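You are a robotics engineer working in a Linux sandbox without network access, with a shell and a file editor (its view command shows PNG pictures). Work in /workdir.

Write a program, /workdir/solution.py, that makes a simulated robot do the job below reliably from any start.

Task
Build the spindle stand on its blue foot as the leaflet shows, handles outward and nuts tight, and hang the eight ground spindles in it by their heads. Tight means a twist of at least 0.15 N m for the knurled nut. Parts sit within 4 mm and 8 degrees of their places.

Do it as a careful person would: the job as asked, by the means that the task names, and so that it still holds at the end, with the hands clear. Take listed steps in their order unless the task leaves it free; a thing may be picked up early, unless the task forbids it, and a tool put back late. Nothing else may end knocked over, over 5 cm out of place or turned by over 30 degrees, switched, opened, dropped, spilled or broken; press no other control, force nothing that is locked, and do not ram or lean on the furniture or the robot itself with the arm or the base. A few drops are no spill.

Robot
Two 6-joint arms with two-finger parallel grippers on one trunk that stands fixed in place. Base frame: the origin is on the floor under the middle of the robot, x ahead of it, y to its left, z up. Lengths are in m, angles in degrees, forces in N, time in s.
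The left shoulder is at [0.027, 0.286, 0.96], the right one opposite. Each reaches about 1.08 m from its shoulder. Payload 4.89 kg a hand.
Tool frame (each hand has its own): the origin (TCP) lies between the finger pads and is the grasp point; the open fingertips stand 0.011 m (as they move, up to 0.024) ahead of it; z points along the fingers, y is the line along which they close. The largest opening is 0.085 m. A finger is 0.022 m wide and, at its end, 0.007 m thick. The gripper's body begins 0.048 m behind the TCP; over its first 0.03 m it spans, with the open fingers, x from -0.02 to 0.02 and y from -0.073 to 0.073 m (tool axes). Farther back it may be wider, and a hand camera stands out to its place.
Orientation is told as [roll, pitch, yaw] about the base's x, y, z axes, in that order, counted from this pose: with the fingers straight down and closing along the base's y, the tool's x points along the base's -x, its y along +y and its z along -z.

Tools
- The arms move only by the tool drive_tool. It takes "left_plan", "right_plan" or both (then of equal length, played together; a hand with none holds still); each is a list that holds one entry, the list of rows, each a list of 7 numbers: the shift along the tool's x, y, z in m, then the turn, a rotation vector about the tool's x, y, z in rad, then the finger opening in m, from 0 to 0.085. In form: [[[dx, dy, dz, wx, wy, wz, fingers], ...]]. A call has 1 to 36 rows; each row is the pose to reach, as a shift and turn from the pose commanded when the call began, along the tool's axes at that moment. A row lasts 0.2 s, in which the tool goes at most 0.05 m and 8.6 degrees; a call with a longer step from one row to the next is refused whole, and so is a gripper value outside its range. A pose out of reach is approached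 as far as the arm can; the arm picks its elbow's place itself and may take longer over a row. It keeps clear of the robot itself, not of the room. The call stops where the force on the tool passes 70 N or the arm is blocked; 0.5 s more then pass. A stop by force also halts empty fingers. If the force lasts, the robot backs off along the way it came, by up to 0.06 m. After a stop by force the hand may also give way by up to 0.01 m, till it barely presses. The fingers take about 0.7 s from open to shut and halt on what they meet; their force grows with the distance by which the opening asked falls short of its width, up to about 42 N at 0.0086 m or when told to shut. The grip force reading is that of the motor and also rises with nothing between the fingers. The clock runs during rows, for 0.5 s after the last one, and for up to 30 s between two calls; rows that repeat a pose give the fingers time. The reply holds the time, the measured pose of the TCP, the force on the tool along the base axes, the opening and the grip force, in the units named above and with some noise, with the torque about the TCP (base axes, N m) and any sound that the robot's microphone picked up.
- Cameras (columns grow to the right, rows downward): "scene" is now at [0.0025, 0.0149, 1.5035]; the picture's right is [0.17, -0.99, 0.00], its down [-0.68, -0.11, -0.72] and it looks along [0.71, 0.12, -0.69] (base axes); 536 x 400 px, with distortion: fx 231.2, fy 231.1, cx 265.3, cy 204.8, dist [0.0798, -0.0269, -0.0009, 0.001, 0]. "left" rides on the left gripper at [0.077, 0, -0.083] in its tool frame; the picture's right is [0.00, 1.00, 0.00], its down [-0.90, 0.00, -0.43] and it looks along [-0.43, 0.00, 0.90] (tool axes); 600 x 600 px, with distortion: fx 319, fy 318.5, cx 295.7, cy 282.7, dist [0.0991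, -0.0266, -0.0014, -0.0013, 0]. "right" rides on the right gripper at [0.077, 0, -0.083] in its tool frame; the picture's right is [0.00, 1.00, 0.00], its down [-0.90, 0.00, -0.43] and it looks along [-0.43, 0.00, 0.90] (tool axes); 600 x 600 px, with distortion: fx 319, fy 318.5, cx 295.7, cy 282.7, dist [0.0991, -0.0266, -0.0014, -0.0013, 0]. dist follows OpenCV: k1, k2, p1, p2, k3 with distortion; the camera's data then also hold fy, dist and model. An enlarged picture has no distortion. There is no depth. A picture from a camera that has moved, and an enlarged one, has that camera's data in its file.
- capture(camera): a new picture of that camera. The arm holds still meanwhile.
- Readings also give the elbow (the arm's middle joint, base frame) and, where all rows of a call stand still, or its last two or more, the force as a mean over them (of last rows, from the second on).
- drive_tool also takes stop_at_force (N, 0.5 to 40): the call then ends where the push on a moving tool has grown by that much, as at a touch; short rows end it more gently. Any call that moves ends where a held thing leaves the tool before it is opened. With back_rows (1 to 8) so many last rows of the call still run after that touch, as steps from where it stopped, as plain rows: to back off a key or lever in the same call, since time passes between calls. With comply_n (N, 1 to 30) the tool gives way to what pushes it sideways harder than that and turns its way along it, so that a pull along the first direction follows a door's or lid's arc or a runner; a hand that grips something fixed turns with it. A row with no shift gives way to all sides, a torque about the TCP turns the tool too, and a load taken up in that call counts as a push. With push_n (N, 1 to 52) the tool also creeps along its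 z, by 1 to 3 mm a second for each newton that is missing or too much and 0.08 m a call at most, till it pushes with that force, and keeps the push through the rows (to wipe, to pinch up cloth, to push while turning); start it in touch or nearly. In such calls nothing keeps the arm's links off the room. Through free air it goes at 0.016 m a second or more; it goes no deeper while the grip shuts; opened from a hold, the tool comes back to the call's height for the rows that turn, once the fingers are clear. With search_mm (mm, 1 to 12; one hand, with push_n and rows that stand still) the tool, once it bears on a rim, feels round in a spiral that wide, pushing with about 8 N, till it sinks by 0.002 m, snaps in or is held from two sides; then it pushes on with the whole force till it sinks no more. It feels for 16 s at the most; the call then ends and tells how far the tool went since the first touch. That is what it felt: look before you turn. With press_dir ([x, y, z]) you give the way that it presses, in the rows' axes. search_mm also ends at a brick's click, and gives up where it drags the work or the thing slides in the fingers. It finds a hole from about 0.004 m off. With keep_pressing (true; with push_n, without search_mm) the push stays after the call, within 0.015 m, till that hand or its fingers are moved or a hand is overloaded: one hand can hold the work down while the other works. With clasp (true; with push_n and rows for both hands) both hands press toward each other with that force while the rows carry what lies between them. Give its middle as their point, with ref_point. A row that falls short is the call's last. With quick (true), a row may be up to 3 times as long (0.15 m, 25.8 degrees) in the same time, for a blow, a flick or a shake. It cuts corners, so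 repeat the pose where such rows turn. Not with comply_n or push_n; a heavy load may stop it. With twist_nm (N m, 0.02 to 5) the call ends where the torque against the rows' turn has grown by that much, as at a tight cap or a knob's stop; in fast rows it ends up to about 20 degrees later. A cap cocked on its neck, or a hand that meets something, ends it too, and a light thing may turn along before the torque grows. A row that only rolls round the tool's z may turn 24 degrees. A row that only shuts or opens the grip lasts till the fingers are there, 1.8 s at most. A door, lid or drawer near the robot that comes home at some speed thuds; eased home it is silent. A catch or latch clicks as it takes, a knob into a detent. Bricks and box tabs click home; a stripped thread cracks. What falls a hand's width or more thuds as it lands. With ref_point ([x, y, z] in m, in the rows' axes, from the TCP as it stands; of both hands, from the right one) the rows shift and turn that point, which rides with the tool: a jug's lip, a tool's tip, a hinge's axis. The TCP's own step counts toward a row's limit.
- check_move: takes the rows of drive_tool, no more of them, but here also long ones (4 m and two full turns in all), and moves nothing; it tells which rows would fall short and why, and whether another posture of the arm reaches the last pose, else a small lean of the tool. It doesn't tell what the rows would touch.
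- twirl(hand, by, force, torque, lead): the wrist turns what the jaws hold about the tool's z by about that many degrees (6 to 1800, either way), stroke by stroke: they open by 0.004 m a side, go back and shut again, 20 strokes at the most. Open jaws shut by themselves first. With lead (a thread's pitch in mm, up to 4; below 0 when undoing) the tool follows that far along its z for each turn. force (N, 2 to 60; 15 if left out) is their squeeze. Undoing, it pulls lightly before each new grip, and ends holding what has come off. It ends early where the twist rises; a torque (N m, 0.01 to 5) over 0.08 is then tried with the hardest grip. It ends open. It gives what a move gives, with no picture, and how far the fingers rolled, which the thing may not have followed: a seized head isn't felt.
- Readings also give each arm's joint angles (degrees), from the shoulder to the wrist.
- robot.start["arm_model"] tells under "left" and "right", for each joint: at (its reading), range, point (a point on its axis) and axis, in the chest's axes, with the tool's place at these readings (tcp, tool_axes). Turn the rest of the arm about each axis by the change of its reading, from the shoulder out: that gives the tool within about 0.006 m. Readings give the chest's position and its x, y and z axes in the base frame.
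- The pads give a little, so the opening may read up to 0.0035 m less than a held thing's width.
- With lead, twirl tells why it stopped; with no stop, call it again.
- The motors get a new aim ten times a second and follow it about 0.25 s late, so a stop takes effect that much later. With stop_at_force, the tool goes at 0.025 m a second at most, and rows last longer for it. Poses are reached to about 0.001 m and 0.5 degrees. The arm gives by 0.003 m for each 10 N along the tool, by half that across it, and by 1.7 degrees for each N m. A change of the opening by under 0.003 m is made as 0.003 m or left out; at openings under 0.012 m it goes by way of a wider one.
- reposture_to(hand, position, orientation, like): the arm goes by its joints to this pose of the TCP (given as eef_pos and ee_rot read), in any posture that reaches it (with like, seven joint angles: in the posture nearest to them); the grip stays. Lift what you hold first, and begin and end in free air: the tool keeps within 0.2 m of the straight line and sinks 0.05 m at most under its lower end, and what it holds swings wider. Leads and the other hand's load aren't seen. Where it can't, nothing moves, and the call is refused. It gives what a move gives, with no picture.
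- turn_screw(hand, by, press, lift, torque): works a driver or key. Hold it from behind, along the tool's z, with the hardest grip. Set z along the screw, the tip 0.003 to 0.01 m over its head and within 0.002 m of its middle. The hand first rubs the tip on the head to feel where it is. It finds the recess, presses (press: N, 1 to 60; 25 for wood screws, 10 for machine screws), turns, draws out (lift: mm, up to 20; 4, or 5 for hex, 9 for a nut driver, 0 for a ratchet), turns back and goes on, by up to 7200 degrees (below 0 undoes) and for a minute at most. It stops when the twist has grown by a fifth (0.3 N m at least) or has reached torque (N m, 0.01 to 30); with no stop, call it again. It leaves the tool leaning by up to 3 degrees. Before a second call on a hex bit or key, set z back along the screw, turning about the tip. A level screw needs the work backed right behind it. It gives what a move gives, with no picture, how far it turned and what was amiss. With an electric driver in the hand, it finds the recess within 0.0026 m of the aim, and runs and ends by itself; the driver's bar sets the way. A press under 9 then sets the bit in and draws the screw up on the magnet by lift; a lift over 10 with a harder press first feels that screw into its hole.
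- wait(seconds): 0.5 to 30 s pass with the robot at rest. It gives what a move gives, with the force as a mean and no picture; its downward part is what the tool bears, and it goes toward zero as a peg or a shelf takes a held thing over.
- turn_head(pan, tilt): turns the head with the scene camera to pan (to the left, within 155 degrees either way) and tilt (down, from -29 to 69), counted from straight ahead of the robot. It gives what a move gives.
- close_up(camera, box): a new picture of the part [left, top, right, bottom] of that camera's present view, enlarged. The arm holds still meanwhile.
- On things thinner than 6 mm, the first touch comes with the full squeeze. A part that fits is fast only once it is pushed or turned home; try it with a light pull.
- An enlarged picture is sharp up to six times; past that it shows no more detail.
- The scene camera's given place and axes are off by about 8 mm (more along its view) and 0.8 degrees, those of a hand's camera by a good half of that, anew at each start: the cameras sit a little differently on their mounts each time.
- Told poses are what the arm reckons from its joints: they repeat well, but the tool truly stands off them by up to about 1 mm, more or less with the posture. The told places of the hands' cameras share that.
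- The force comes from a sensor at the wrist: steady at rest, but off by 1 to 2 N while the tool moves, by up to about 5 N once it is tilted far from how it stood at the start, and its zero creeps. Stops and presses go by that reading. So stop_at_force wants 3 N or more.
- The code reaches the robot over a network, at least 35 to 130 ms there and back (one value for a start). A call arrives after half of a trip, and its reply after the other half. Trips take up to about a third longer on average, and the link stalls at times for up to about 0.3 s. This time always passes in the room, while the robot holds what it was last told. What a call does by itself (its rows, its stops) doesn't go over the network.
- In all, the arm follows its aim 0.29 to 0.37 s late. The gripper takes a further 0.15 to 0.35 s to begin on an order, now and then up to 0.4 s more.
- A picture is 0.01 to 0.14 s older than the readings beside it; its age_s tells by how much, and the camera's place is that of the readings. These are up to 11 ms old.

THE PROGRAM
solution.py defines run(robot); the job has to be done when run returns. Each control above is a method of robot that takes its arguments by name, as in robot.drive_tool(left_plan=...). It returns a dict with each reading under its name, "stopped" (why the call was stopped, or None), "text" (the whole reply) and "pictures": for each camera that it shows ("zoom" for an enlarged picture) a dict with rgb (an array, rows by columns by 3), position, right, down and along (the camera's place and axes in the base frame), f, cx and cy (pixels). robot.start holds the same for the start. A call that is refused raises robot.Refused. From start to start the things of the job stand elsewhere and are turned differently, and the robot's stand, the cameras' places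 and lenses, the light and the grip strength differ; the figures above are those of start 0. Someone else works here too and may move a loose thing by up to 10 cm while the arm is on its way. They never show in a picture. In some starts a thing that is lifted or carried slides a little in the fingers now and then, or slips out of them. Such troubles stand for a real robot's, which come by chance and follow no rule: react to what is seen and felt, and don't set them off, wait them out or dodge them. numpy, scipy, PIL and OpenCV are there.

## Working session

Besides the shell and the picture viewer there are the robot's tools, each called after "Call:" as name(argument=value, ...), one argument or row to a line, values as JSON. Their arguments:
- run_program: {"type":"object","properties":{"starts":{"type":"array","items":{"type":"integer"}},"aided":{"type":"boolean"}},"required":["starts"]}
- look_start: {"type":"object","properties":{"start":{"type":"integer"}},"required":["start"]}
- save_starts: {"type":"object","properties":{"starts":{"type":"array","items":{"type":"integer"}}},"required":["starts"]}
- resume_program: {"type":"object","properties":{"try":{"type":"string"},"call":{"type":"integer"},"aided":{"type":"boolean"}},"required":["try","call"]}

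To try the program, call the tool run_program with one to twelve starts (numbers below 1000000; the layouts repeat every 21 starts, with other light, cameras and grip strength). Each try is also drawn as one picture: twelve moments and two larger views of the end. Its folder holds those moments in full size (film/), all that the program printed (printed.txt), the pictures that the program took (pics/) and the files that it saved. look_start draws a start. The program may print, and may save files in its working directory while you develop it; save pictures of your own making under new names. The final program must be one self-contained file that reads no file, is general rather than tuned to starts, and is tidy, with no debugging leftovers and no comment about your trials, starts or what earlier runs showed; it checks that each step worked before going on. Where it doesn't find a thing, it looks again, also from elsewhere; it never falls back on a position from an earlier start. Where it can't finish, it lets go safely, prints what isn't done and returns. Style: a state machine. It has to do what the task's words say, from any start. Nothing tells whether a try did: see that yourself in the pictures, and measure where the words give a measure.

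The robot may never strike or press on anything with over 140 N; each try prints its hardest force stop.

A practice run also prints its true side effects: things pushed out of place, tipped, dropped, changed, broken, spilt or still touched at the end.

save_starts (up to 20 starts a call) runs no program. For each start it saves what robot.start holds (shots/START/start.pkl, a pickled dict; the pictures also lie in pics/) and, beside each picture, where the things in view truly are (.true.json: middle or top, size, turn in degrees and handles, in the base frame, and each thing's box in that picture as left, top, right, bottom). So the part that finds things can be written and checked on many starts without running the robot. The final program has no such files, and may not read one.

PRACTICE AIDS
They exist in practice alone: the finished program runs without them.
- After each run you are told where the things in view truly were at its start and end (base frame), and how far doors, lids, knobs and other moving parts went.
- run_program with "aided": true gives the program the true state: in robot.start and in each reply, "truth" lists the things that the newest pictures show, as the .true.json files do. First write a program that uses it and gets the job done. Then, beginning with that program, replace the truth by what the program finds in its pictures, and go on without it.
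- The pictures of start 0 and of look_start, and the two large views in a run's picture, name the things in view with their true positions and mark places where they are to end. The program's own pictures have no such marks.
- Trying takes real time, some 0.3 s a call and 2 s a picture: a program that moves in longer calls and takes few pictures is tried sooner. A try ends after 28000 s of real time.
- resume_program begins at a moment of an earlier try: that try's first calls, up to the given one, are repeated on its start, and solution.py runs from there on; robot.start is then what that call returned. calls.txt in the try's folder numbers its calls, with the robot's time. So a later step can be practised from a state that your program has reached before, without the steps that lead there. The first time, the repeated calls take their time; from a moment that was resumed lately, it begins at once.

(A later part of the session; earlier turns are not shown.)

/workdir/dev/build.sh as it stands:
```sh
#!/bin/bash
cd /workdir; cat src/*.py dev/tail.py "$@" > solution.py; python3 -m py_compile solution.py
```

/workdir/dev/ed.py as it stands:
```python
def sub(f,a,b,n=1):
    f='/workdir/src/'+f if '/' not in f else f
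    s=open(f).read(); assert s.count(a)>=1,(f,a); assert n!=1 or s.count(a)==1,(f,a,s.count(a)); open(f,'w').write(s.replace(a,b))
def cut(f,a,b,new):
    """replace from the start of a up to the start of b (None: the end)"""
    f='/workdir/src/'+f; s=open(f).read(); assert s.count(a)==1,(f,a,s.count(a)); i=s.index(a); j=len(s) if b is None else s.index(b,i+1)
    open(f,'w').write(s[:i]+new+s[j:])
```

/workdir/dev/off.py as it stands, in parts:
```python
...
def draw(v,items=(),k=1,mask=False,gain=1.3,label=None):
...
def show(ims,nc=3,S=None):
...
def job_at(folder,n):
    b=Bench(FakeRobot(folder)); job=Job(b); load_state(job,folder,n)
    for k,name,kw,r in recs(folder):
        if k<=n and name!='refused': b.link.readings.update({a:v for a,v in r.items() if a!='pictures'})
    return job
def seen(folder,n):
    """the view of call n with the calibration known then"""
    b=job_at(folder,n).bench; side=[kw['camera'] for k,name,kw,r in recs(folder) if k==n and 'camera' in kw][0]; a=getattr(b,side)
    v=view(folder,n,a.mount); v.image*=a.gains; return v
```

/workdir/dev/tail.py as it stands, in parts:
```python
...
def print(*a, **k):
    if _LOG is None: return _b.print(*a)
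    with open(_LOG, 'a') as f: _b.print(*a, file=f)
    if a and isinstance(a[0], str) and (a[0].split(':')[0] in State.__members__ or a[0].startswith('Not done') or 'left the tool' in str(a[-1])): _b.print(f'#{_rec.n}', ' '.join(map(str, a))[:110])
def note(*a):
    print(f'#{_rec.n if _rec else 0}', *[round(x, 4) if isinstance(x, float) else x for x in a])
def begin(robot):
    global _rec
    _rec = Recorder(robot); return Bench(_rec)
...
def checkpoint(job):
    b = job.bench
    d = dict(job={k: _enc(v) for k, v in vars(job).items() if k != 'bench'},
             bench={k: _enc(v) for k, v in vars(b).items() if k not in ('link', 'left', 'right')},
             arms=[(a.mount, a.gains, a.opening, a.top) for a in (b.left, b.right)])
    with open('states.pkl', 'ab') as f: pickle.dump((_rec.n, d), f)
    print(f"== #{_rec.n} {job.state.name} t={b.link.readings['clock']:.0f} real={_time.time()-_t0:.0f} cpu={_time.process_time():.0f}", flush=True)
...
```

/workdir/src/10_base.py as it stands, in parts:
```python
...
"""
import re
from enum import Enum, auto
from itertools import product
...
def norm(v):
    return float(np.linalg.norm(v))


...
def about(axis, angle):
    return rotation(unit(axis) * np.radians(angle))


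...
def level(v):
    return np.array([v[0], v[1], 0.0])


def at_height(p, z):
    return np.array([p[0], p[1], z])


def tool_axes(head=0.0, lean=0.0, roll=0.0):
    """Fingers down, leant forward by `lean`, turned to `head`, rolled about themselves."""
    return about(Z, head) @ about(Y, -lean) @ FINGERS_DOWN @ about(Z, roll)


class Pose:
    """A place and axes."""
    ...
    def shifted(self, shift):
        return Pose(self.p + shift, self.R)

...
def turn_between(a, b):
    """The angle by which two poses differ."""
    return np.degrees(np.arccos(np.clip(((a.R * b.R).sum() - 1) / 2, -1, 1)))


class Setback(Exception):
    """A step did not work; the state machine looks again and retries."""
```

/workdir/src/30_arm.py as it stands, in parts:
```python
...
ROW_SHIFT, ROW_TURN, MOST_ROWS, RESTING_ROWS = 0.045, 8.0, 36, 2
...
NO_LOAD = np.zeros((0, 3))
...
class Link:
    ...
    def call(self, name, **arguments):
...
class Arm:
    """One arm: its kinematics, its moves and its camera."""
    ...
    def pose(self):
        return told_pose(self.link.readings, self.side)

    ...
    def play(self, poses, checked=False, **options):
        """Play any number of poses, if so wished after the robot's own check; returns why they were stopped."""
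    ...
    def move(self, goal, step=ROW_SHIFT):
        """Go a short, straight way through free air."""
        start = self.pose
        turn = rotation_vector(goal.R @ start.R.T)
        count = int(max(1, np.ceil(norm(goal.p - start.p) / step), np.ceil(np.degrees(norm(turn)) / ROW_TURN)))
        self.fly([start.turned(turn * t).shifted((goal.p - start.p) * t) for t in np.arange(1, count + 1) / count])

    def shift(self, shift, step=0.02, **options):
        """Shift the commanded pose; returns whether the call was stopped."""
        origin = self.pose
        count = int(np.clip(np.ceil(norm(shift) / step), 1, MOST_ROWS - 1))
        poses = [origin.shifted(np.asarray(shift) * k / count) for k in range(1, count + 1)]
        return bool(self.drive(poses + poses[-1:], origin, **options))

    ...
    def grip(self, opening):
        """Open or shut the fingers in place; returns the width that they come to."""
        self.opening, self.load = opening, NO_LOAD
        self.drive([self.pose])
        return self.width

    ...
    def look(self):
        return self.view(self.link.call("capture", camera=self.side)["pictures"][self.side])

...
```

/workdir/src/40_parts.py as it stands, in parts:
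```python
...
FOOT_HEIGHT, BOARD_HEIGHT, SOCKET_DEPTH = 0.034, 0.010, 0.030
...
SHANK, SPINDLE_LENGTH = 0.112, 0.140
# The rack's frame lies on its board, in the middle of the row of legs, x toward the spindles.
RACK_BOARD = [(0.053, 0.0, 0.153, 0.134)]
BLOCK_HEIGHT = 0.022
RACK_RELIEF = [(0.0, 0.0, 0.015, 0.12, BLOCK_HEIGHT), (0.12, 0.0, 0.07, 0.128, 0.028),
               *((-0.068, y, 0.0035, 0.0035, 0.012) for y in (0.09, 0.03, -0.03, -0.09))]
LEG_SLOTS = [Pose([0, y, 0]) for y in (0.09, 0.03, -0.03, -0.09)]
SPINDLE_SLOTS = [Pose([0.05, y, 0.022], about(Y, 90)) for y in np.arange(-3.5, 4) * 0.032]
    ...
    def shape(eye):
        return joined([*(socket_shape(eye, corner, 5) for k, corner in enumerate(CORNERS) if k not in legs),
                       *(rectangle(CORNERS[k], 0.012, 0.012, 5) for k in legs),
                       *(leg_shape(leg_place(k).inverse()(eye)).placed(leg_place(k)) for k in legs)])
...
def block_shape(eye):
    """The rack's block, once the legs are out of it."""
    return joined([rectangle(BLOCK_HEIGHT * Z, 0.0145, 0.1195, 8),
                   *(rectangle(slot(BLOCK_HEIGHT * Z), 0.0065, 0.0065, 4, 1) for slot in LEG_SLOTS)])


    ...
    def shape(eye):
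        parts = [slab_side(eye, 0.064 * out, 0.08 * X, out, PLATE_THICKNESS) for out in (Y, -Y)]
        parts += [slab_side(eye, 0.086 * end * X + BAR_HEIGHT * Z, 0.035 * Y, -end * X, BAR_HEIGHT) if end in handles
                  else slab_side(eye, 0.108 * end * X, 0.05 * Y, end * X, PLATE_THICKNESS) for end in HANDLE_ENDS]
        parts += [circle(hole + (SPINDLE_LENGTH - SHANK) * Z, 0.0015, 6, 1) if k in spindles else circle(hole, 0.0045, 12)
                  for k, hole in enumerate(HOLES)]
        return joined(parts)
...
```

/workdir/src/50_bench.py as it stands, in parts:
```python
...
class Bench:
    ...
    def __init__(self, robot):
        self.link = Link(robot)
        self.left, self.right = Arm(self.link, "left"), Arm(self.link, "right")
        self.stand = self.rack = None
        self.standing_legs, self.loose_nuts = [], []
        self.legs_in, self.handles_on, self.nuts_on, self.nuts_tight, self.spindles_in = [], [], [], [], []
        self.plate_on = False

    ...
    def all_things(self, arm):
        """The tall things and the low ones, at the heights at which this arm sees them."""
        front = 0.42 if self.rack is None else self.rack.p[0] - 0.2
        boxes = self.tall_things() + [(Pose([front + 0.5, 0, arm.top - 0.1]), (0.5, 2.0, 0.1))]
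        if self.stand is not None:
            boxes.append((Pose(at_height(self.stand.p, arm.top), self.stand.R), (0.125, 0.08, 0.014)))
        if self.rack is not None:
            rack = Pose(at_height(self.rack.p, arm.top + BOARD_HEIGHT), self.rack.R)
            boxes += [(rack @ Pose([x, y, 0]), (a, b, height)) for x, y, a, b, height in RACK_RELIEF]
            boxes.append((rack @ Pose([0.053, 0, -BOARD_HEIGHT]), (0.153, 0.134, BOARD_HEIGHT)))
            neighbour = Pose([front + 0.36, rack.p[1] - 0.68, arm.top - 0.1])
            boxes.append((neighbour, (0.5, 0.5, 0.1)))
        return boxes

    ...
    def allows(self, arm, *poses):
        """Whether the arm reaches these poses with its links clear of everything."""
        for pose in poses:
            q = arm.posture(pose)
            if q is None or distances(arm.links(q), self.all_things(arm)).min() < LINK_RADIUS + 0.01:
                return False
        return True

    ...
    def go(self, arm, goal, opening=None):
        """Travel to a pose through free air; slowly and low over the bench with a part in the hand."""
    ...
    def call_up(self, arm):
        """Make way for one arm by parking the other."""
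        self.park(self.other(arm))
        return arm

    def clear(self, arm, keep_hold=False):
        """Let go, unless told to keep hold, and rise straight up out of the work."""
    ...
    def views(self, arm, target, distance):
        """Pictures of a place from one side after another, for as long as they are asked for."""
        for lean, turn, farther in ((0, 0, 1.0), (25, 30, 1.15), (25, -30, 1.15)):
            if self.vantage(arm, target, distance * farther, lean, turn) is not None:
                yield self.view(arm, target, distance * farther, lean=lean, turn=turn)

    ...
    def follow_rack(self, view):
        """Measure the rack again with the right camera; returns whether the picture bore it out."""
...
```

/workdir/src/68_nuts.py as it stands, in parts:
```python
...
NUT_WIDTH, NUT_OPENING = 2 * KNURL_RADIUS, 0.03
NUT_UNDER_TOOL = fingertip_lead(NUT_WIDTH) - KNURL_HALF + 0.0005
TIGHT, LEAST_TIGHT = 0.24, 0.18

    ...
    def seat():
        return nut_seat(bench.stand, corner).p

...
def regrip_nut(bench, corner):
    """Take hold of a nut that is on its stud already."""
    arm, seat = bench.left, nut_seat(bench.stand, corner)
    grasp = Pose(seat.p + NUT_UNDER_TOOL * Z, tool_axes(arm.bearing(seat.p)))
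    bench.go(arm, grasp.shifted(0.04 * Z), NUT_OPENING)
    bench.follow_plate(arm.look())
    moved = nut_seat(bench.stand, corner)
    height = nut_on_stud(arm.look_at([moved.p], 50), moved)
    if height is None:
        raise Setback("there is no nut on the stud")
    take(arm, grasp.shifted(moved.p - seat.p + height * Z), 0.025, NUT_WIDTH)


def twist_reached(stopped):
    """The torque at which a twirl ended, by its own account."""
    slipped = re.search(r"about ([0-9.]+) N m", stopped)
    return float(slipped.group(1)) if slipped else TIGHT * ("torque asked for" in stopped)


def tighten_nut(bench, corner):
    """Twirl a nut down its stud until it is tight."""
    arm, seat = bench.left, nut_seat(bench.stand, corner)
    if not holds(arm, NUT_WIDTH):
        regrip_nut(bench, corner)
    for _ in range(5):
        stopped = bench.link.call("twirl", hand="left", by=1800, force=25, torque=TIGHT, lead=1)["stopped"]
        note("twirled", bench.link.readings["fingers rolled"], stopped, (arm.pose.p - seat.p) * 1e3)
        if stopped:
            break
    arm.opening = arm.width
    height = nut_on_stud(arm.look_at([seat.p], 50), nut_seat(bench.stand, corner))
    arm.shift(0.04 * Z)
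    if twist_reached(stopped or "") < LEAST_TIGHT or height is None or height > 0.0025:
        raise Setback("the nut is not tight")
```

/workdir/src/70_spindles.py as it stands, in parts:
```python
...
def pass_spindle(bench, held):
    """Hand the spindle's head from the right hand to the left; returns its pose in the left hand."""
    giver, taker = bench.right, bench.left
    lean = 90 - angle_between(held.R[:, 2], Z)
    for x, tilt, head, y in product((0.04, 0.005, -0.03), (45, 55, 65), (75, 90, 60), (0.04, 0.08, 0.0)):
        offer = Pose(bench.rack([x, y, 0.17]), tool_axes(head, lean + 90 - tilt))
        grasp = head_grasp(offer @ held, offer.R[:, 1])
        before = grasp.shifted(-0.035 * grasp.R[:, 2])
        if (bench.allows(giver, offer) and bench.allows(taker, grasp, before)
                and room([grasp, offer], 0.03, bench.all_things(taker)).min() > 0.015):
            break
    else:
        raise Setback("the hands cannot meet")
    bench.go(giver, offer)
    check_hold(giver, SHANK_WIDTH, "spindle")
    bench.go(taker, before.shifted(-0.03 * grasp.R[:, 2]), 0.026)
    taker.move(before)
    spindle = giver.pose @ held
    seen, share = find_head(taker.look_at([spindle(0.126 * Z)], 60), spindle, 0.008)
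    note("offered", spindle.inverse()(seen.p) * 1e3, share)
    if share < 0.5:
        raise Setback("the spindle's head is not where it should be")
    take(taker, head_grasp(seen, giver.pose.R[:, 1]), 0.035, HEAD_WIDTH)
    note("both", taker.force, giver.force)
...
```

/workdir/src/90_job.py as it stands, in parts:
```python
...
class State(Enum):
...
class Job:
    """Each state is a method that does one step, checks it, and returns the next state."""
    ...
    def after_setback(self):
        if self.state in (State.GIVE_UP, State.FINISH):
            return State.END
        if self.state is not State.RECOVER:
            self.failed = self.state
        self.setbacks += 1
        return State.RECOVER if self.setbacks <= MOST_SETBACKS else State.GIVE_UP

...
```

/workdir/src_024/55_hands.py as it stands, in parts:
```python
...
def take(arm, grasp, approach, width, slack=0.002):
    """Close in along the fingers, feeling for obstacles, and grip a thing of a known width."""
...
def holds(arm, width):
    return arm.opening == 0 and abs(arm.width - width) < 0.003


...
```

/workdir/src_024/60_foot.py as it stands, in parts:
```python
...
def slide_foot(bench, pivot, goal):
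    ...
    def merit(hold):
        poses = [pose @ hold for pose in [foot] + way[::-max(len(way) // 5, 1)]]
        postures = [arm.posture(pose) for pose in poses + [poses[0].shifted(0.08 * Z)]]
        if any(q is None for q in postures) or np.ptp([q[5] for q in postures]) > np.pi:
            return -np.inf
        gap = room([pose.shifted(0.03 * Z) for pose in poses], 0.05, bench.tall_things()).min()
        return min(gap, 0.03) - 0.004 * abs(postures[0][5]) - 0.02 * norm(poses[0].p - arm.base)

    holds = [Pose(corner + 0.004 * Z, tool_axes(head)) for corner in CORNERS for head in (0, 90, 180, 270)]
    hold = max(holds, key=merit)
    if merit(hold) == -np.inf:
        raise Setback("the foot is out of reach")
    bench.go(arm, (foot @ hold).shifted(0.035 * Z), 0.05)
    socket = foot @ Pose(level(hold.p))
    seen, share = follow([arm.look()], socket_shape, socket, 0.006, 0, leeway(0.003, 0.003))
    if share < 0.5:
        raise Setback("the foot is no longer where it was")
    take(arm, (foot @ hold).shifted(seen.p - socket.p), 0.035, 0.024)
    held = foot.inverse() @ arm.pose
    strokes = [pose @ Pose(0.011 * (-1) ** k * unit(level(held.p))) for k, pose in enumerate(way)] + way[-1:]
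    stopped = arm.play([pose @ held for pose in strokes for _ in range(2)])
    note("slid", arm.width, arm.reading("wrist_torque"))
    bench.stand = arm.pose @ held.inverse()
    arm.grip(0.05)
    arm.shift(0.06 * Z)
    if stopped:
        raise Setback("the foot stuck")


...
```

View /workdir/pics/m.png

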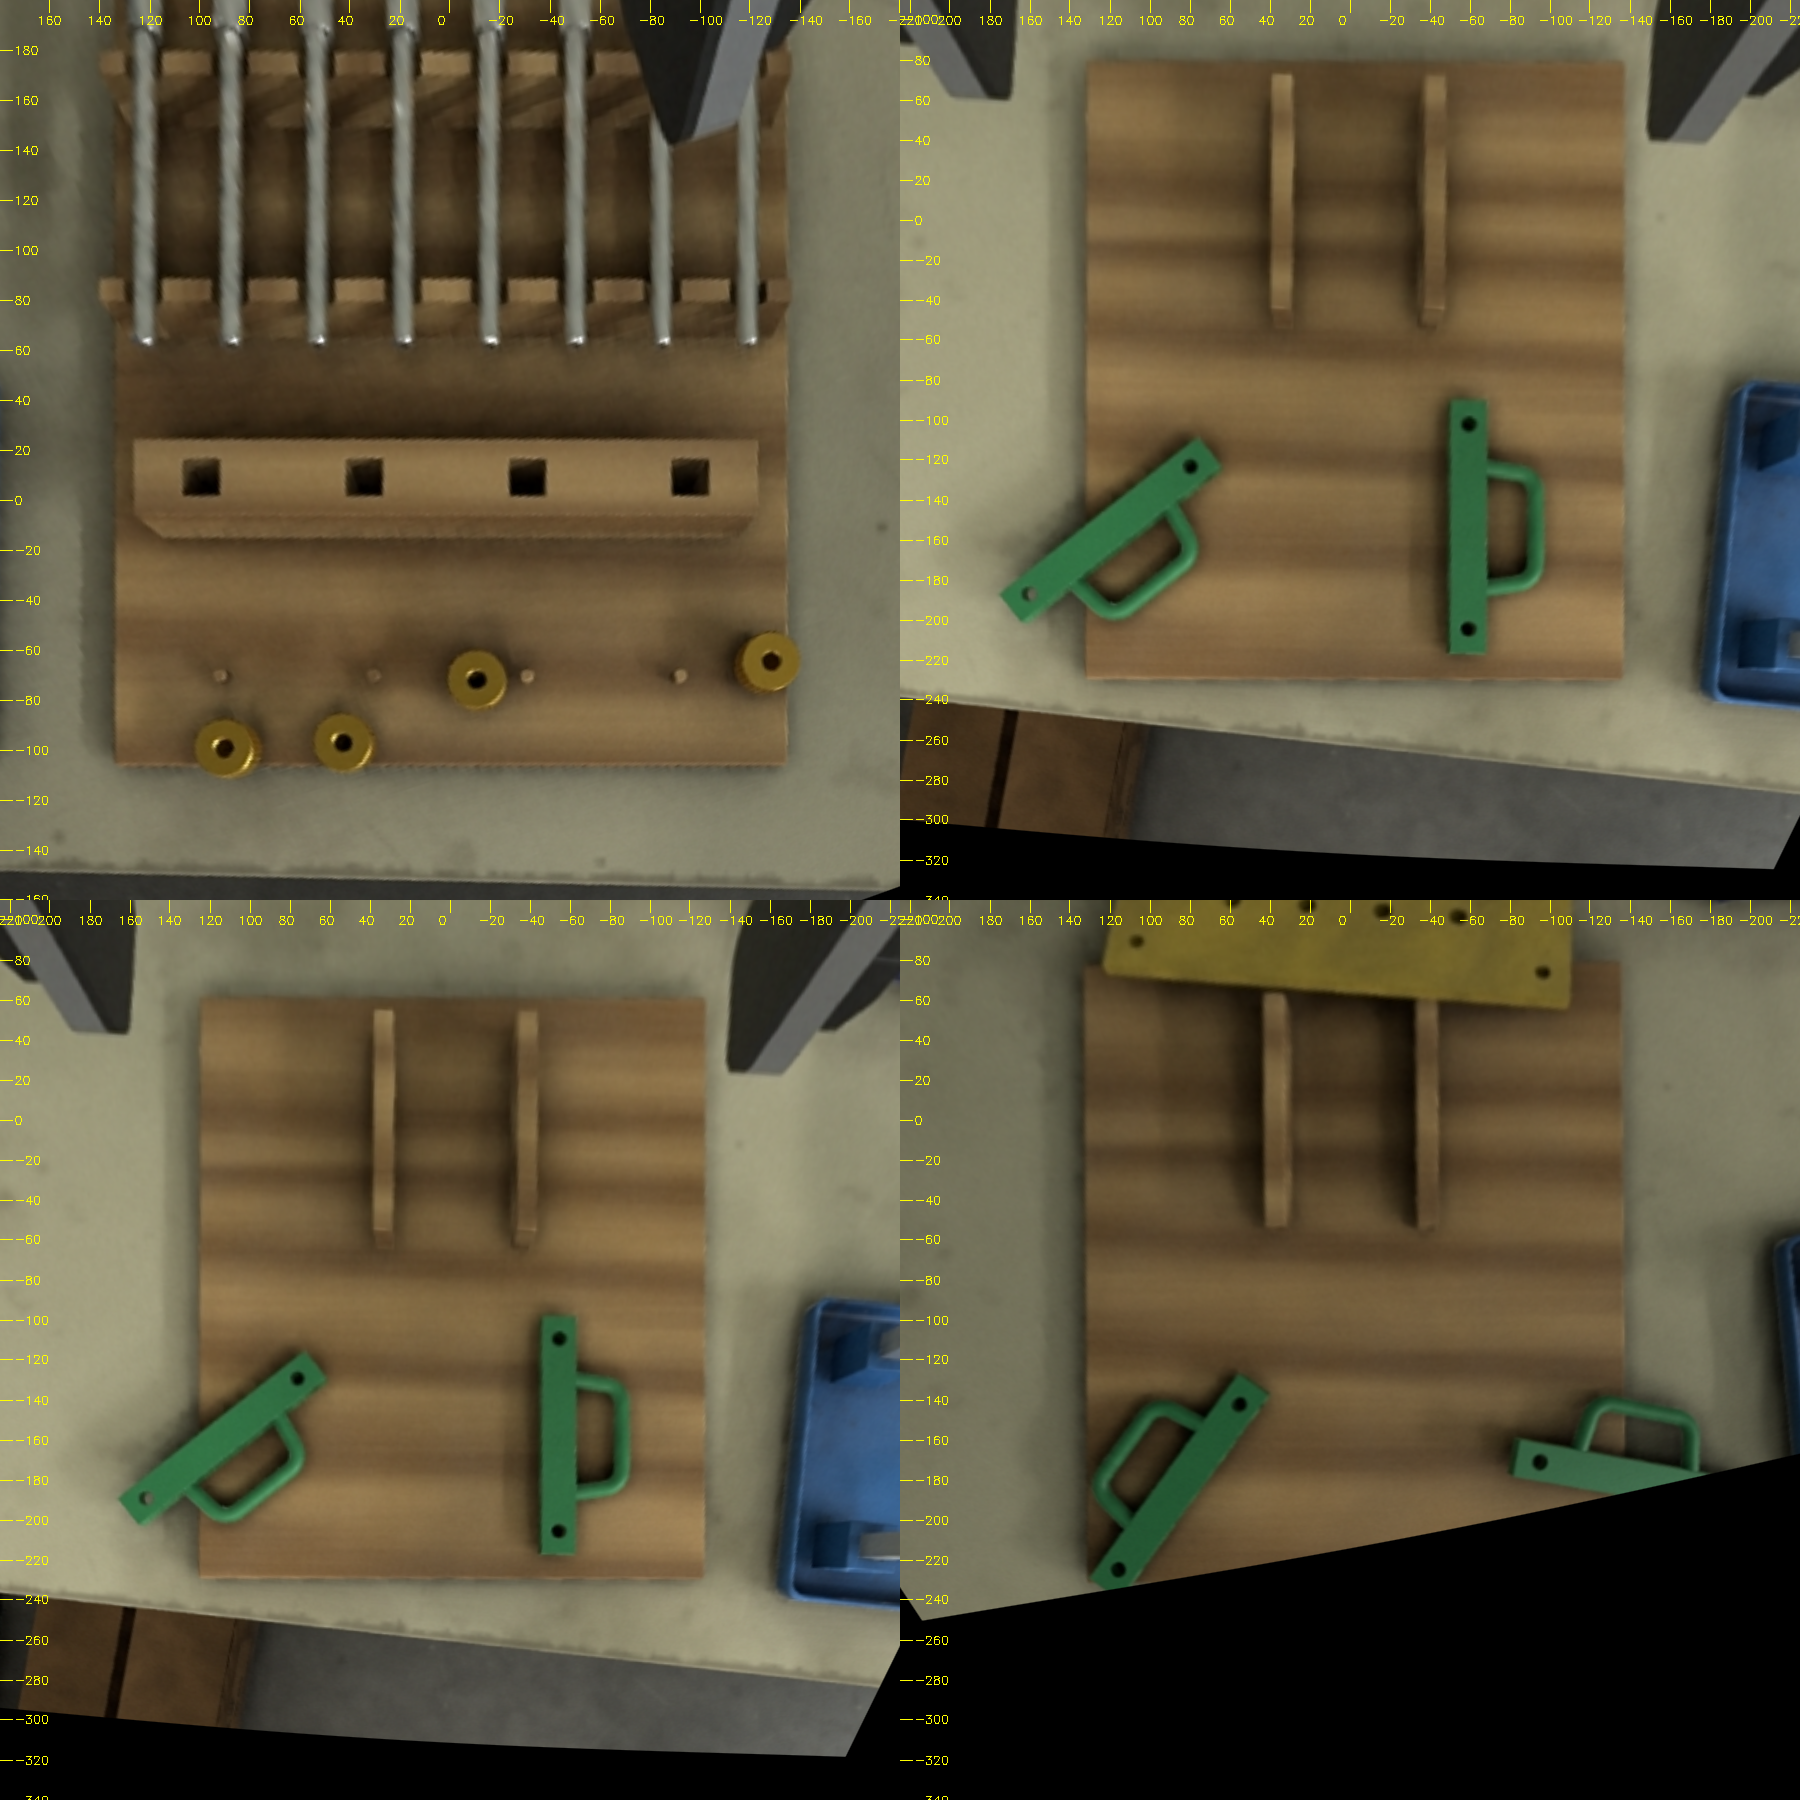

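```bash
cd /workdir && rm -rf src_025 && cp -r src src_025 && python3 - <<'E'
exec(open('dev/ed.py').read())
sub('40_parts.py','RACK_BOARD = [(0.053, 0.0, 0.153, 0.134)]','RACK_BOARD = [(0.05, 0.0, 0.155, 0.135)]')
sub('40_parts.py','''RACK_RELIEF = [(0.0, 0.0, 0.015, 0.12, BLOCK_HEIGHT), (0.12, 0.0, 0.07, 0.128, 0.028),
               *((-0.068, y, 0.0035, 0.0035, 0.012) for y in (0.09, 0.03, -0.03, -0.09))]''',
'''RACK_RELIEF = [(0.0, 0.0, 0.015, 0.116, BLOCK_HEIGHT), *((x, 0.0, 0.0045, 0.128, 0.025) for x in (0.07, 0.154)),
               *((-0.07, y, 0.003, 0.003, 0.012) for y in (0.09, 0.03, -0.03, -0.09))]''')
sub('40_parts.py','0.0145, 0.1195, 8','0.0145, 0.1147, 8')
sub('50_bench.py','''            boxes.append((rack @ Pose([0.053, 0, -BOARD_HEIGHT]), (0.153, 0.134, BOARD_HEIGHT)))
''','''            boxes += [(rack @ Pose([x, y, -BOARD_HEIGHT]), (a, b, BOARD_HEIGHT)) for x, y, a, b in RACK_BOARD]
            boxes += [(rack @ SPINDLE_SLOTS[k] @ Pose(Z * SPINDLE_LENGTH / 2), (0.005, 0.005, SPINDLE_LENGTH / 2))
                      for k in self.racked_spindles]
''')
sub('50_bench.py','''        self.standing_legs, self.loose_nuts = [], []
''','''        self.standing_legs, self.loose_nuts = [], []
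        self.racked_spindles = list(range(len(SPINDLE_SLOTS)))
''')
sub('60_foot.py','Pose(corner + 0.004 * Z, tool_axes(head))','Pose(corner + 0.007 * Z, tool_axes(head))')
sub('60_foot.py','    arm.grip(0.05)\n','    arm.grip(0.038)\n')
sub('70_spindles.py','''        before = grasp.shifted(-0.035 * grasp.R[:, 2])
        if (bench.allows(giver, offer) and bench.allows(taker, grasp, before)''','''        before, waiting = (grasp.shifted(-back * grasp.R[:, 2]) for back in (0.035, 0.065))
        if (bench.allows(giver, offer) and bench.allows(taker, grasp, before, waiting)''')
sub('70_spindles.py','bench.go(taker, before.shifted(-0.03 * grasp.R[:, 2]), 0.026)','bench.go(taker, waiting, 0.026)')
sub('68_nuts.py','TIGHT, LEAST_TIGHT = 0.24, 0.18','SNUG, TIGHT, FIRM = 0.1, 0.17, 0.26')
sub('68_nuts.py','"""Take hold of a nut that is on its stud already."""','"""Take hold of a nut that is on its stud already; returns how high over its seat it is."""')
cut('68_nuts.py','''    take(arm, grasp.shifted(moved.p - seat.p + height * Z), 0.025, NUT_WIDTH)''',None,'''    take(arm, grasp.shifted(moved.p - seat.p + height * Z), 0.025, NUT_WIDTH)
    return height


def run_down(arm):
    """Twirl the nut in the hand down its stud until the twist rises, and rise from it."""
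    for _ in range(3):
        stopped = arm.link.call("twirl", hand=arm.side, by=1800, force=25, torque=SNUG, lead=1)["stopped"]
        note("twirled", arm.link.readings["fingers rolled"], stopped)
        if stopped:
            break
    arm.opening = arm.width
    arm.shift(0.04 * Z)


def pull_tight(arm):
    """Twist the nut in the hand in slow strokes, firmly unless the fingers slip; returns whether it is tight."""
    start = arm.pose
    stroke = [start @ Pose(np.zeros(3), about(Z, 1.5 * (row + 1))) for row in range(MOST_ROWS)]
    for torque in (FIRM, FIRM, TIGHT, TIGHT, TIGHT):
        stopped = arm.play(stroke, twist_nm=torque)
        note("pulled", torque, bool(stopped), turn_between(start, arm.pose))
        if stopped and "torque grew" in stopped:
            return True
        arm.grip(NUT_OPENING)
        arm.move(start)
        arm.grip(0)
    return False


def tighten_nut(bench, corner):
    """Screw a nut down its stud until it is tight."""
    arm = bench.left
    if not holds(arm, NUT_WIDTH):
        regrip_nut(bench, corner)
    for _ in range(3):
        run_down(arm)
        if regrip_nut(bench, corner) < 0.0025 and pull_tight(arm):
            arm.grip(NUT_OPENING)
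            arm.shift(0.04 * Z)
            return
    raise Setback("the nut is not tight")
''')
sub('10_base.py','import re\n','')
E
grep -n "re\.\(search\|match\)" src/*.py; python3 - <<'E'
exec(open('/workdir/dev/off.py').read())
# comb height: look at oblique picture
f='024_start36'; v=seen(f,792); b=job_at(f,792).bench; b.follow_rack(v)
items=[np.vstack([b.rack([[x+dx,y,h] for dx in (-a,a) for y in np.linspace(-bb,bb,30)]) for x,_,a,bb,h in RACK_RELIEF[:3]]), b.rack(np.array([[x,y,0] for x in (-0.105,0.205) for y in np.linspace(-.135,.135,30)]))]
im=draw(v,items,k=4); show([im[1100:2400,400:2100]],1,1500)
E
```

```text
#0 rack by block [0.3782 1.6163 0.    ] 0.0282 0.6979
```

View /workdir/pics/m.png

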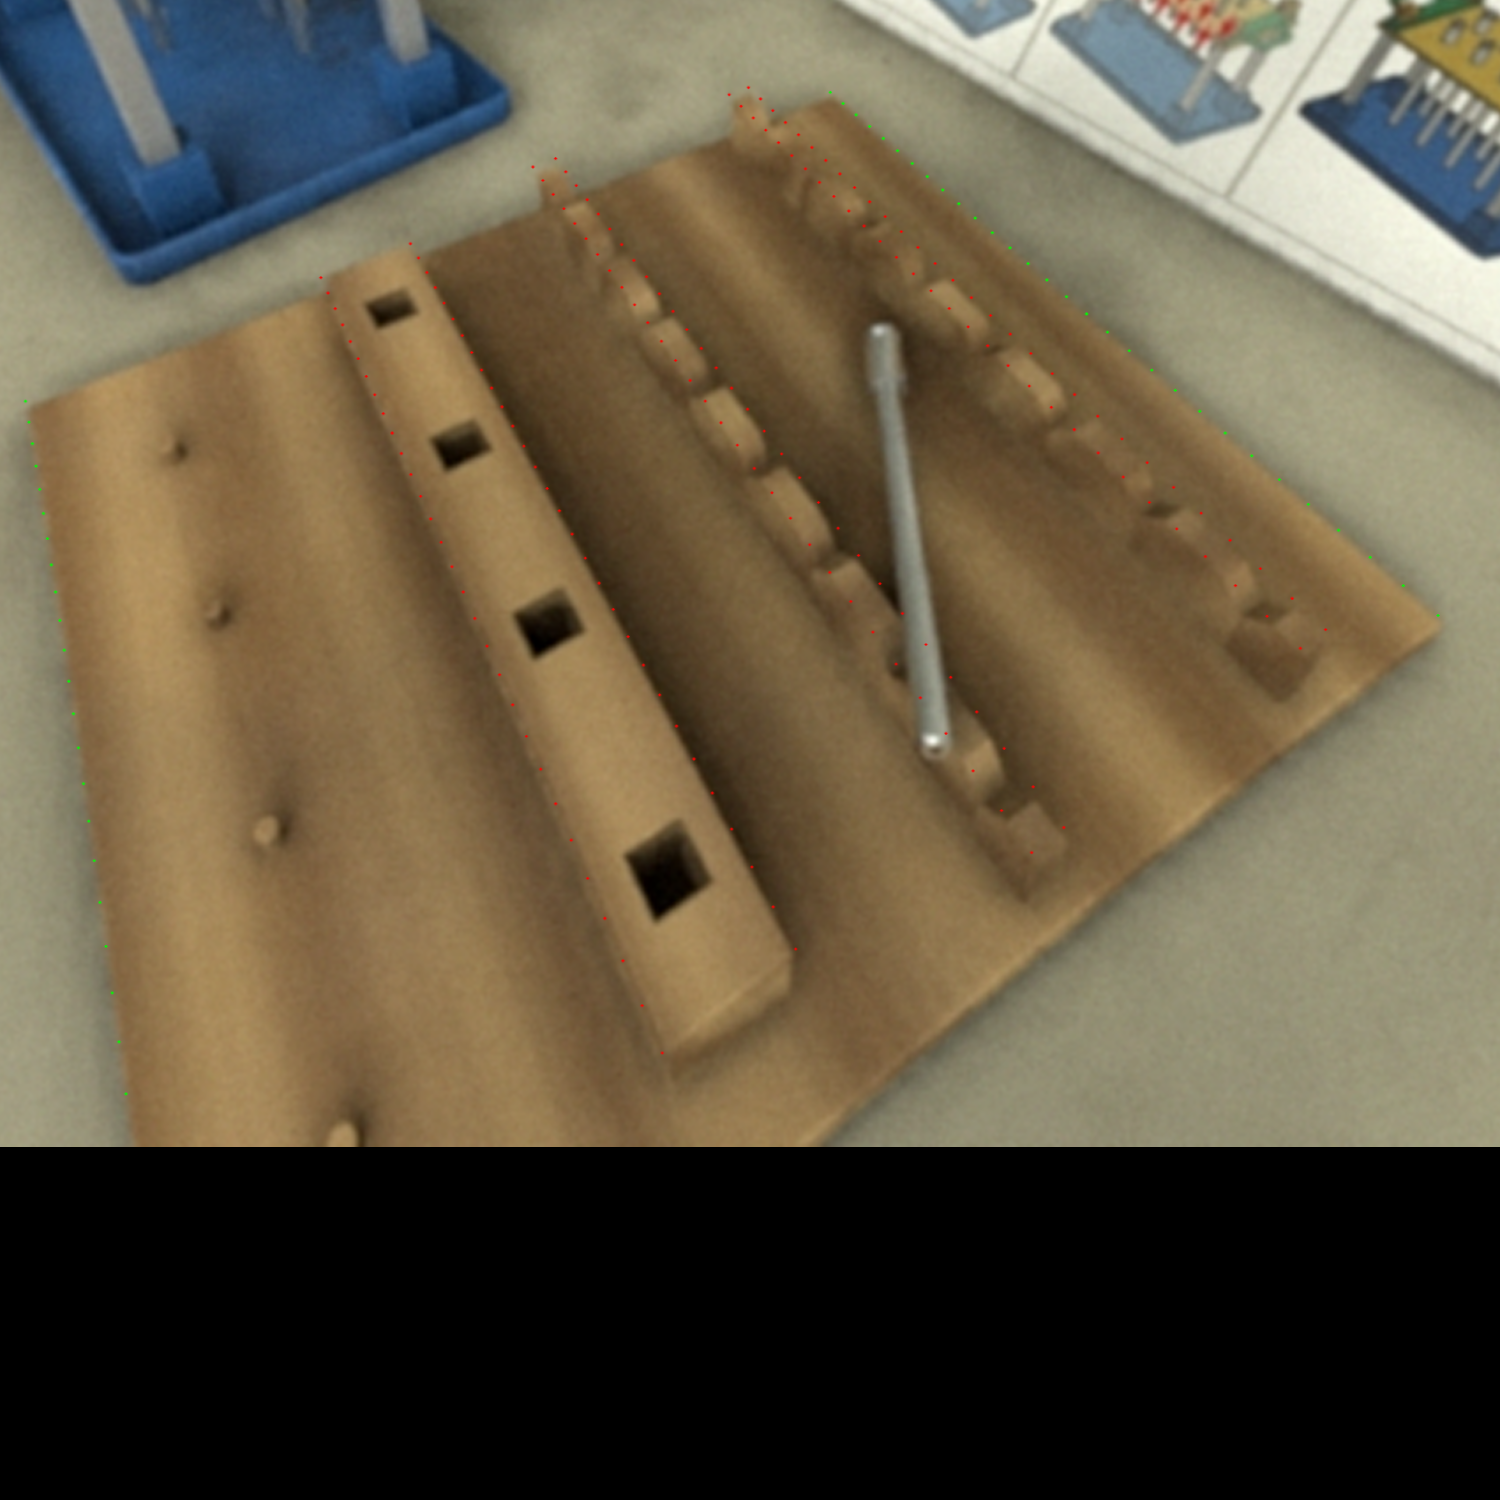

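```bash
cd /workdir && sed -i 's/0.0045, 0.128, 0.025)/0.0045, 0.128, 0.0235)/' src/40_parts.py && cat > dev/inject.py <<'E'
# ---- injected drops (development only)
START = int(os.getcwd().split('start')[-1]) if 'start' in os.getcwd() else 0
INJ = dict(side=None, rows=0)
_drive = Arm.drive
def inj_drive(self, poses, origin=None, **options):
    moving = any(norm(p.p - self.pose.p) > 0.002 for p in poses)
    if INJ['side'] == self.side and self.opening == 0 and self.width > 0.004 and moving:
        if INJ['rows'] < len(poses) or 'stop_at_force' in options:
            k = min(INJ['rows'], len(poses) - 1) if 'stop_at_force' not in options else 0
            INJ['side'] = None
            use = poses[:k + 2] if 'stop_at_force' not in options else [self.pose] * 2
            use = use + use[-1:] * 2
            plan = self.plan(use, origin or self.pose)
            for row in plan[self.side + '_plan'][0][k:]: row[6] = min(self.width + 0.022, 0.085)
            self.link.call('drive_tool', **plan)
            note('INJECTED', self.side, self.pose.p)
            self.opening = min(self.width, 0.085)
            self.link.call('wait', seconds=1.5)
            self.load = NO_LOAD
            raise Setback('injected drop')
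        INJ['rows'] -= len(poses)
    return _drive(self, poses, origin, **options)
Arm.drive = inj_drive
def step(job):
    checkpoint(job)
    try: job.state = getattr(job, job.state.name.lower())()
    except Setback as e:
        print(f'{job.state.name}: {e}'); job.state = job.after_setback()
def until(job, *states):
    while job.state not in states + (State.END,): step(job)
E
cat > dev/x2.py <<'E'
def survey(job, kind, known):
    b = job.bench
    for a in (b.left, b.right): b.clear(a)
    checkpoint(job); note('SURVEY', kind)
    found = {}
    def collect():
        for t in b.link.readings.get('truth') or []:
            if kind in t['name'] and all(norm(np.array(t['centre']) - k) > 0.004 for k in known): found[tuple(np.round(t['centre'], 2))] = t
    plan = [(b.right, b.rack([0.03, 0.03, 0]), 0.36), (b.left, at_height(b.stand.p, b.top), 0.38)] if kind in ('leg', 'spindle') else [(b.left, at_height(b.stand([-0.25, 0.08, 0]), b.top), 0.4)]
    for a, target, d in plan:
        for v in b.views(b.call_up(a), target, d): collect(); note('  wide', a.side)
    for t in list(found.values()):
        c = np.array(t['centre']); known.append(c)
        if kind == 'leg' and t['tilt'] < 2 or kind == 'spindle' and any(norm((b.rack @ s)(0.07 * Z) - c) < 0.006 for s in SPINDLE_SLOTS): continue
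        note('DROPPED', t)
        a = b.left if c[1] > b.rack.p[1] + 0.17 else b.right
        if c[2] > 0.7:
            for v in b.views(b.call_up(a), c, 0.25 if kind != 'plate' else 0.3): note('  close', a.side)
def undo_test(bench, corner):
    _tighten(bench, corner); a = bench.left
    def nut():
        a.look(); return [t['yaw'] for t in bench.link.readings['truth'] if 'nut' in t['name'] and norm(level(np.array(t['centre']) - a.pose.p)) < 0.02]
    regrip_nut(bench, corner); out = [nut()]
    for tw in (0.13, 0.15, 0.17):
        p = a.pose; s = a.play([p @ Pose([0, 0, 0], about(Z, -1.5 * k)) for k in range(1, 21)], twist_nm=tw)
        out.append((tw, bool(s), round(turn_between(p, a.pose), 1))); a.grip(NUT_OPENING); out.append(nut()); a.grip(0)
    note('UNDO', out); a.grip(NUT_OPENING); a.shift(0.04 * Z)
_tighten = tighten_nut
def run(robot):
    b = begin(robot); job = Job(b); rng = np.random.default_rng(START)
    group = {50: 'D', 45: 'D', 1: 'A', 2: 'A', 3: 'A', 5: 'A', 6: 'B', 7: 'B', 8: 'C', 9: 'C', 10: 'C', 11: 'C'}[START]
    known = [np.array(t['centre']) for t in robot.start['truth']]
    def rows(lift, total): return int(rng.integers(1, lift + 3) if rng.random() < 0.35 else rng.integers(lift + 3, total))
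    def attempt(kind, side, n, *states, late=None):
        if late is None: INJ.update(side=side, rows=n)
        note('ARMED', kind, side, n)
        try:
            for s in states:
                if s is late: INJ.update(side=side, rows=n)
                job.state = s; checkpoint(job); getattr(job, s.name.lower())()
        except Setback as e:
            note('setback', e)
        INJ['side'] = None
        try: survey(job, kind, known)
        except Setback as e: note('survey failed', e)
    if group == 'D':
        globals()['tighten_nut'] = undo_test
        while len(b.nuts_tight) < 3 and job.state is not State.END: step(job)
        return
    until(job, State.FETCH_LEG)
    if group == 'A':
        for i in range(4):
            job.legs_found = i > 0 and bool(b.standing_legs)
            attempt('leg', 'left', rows(5, 26), State.FETCH_LEG, State.SEAT_LEG)
    else:
        until(job, State.FETCH_PLATE)
    if group in 'AB':
        globals()['follow'] = (lambda f: lambda views, shape, *a: (lambda r: (r[0], 1.0) if 'foot_with' in shape.__qualname__ else r)(f(views, shape, *a)))(follow)
        for i in range(2):
            attempt('plate', 'left', rows(16, 36), State.FETCH_PLATE, State.SEAT_PLATE)
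            if INJ['rows'] > 18: break
        b.plate_on = True
    else:
        until(job, State.FETCH_HANDLE)
    for i in range(2):
        attempt('handle', 'left', rows(4, 26), State.FETCH_HANDLE, State.SEAT_HANDLE)
    if group == 'C':
        for i in range(6):
            if rng.random() < 0.55: attempt('spindle', 'right', rows(5, 22), State.FETCH_SPINDLE, State.PASS_SPINDLE)
            else: attempt('spindle', 'left', int(rng.integers(1, 22)), State.FETCH_SPINDLE, State.PASS_SPINDLE, State.HANG_SPINDLE, late=State.HANG_SPINDLE)
E
dev/build.sh dev/inject.py dev/x2.py
```

```text
(no output)
```

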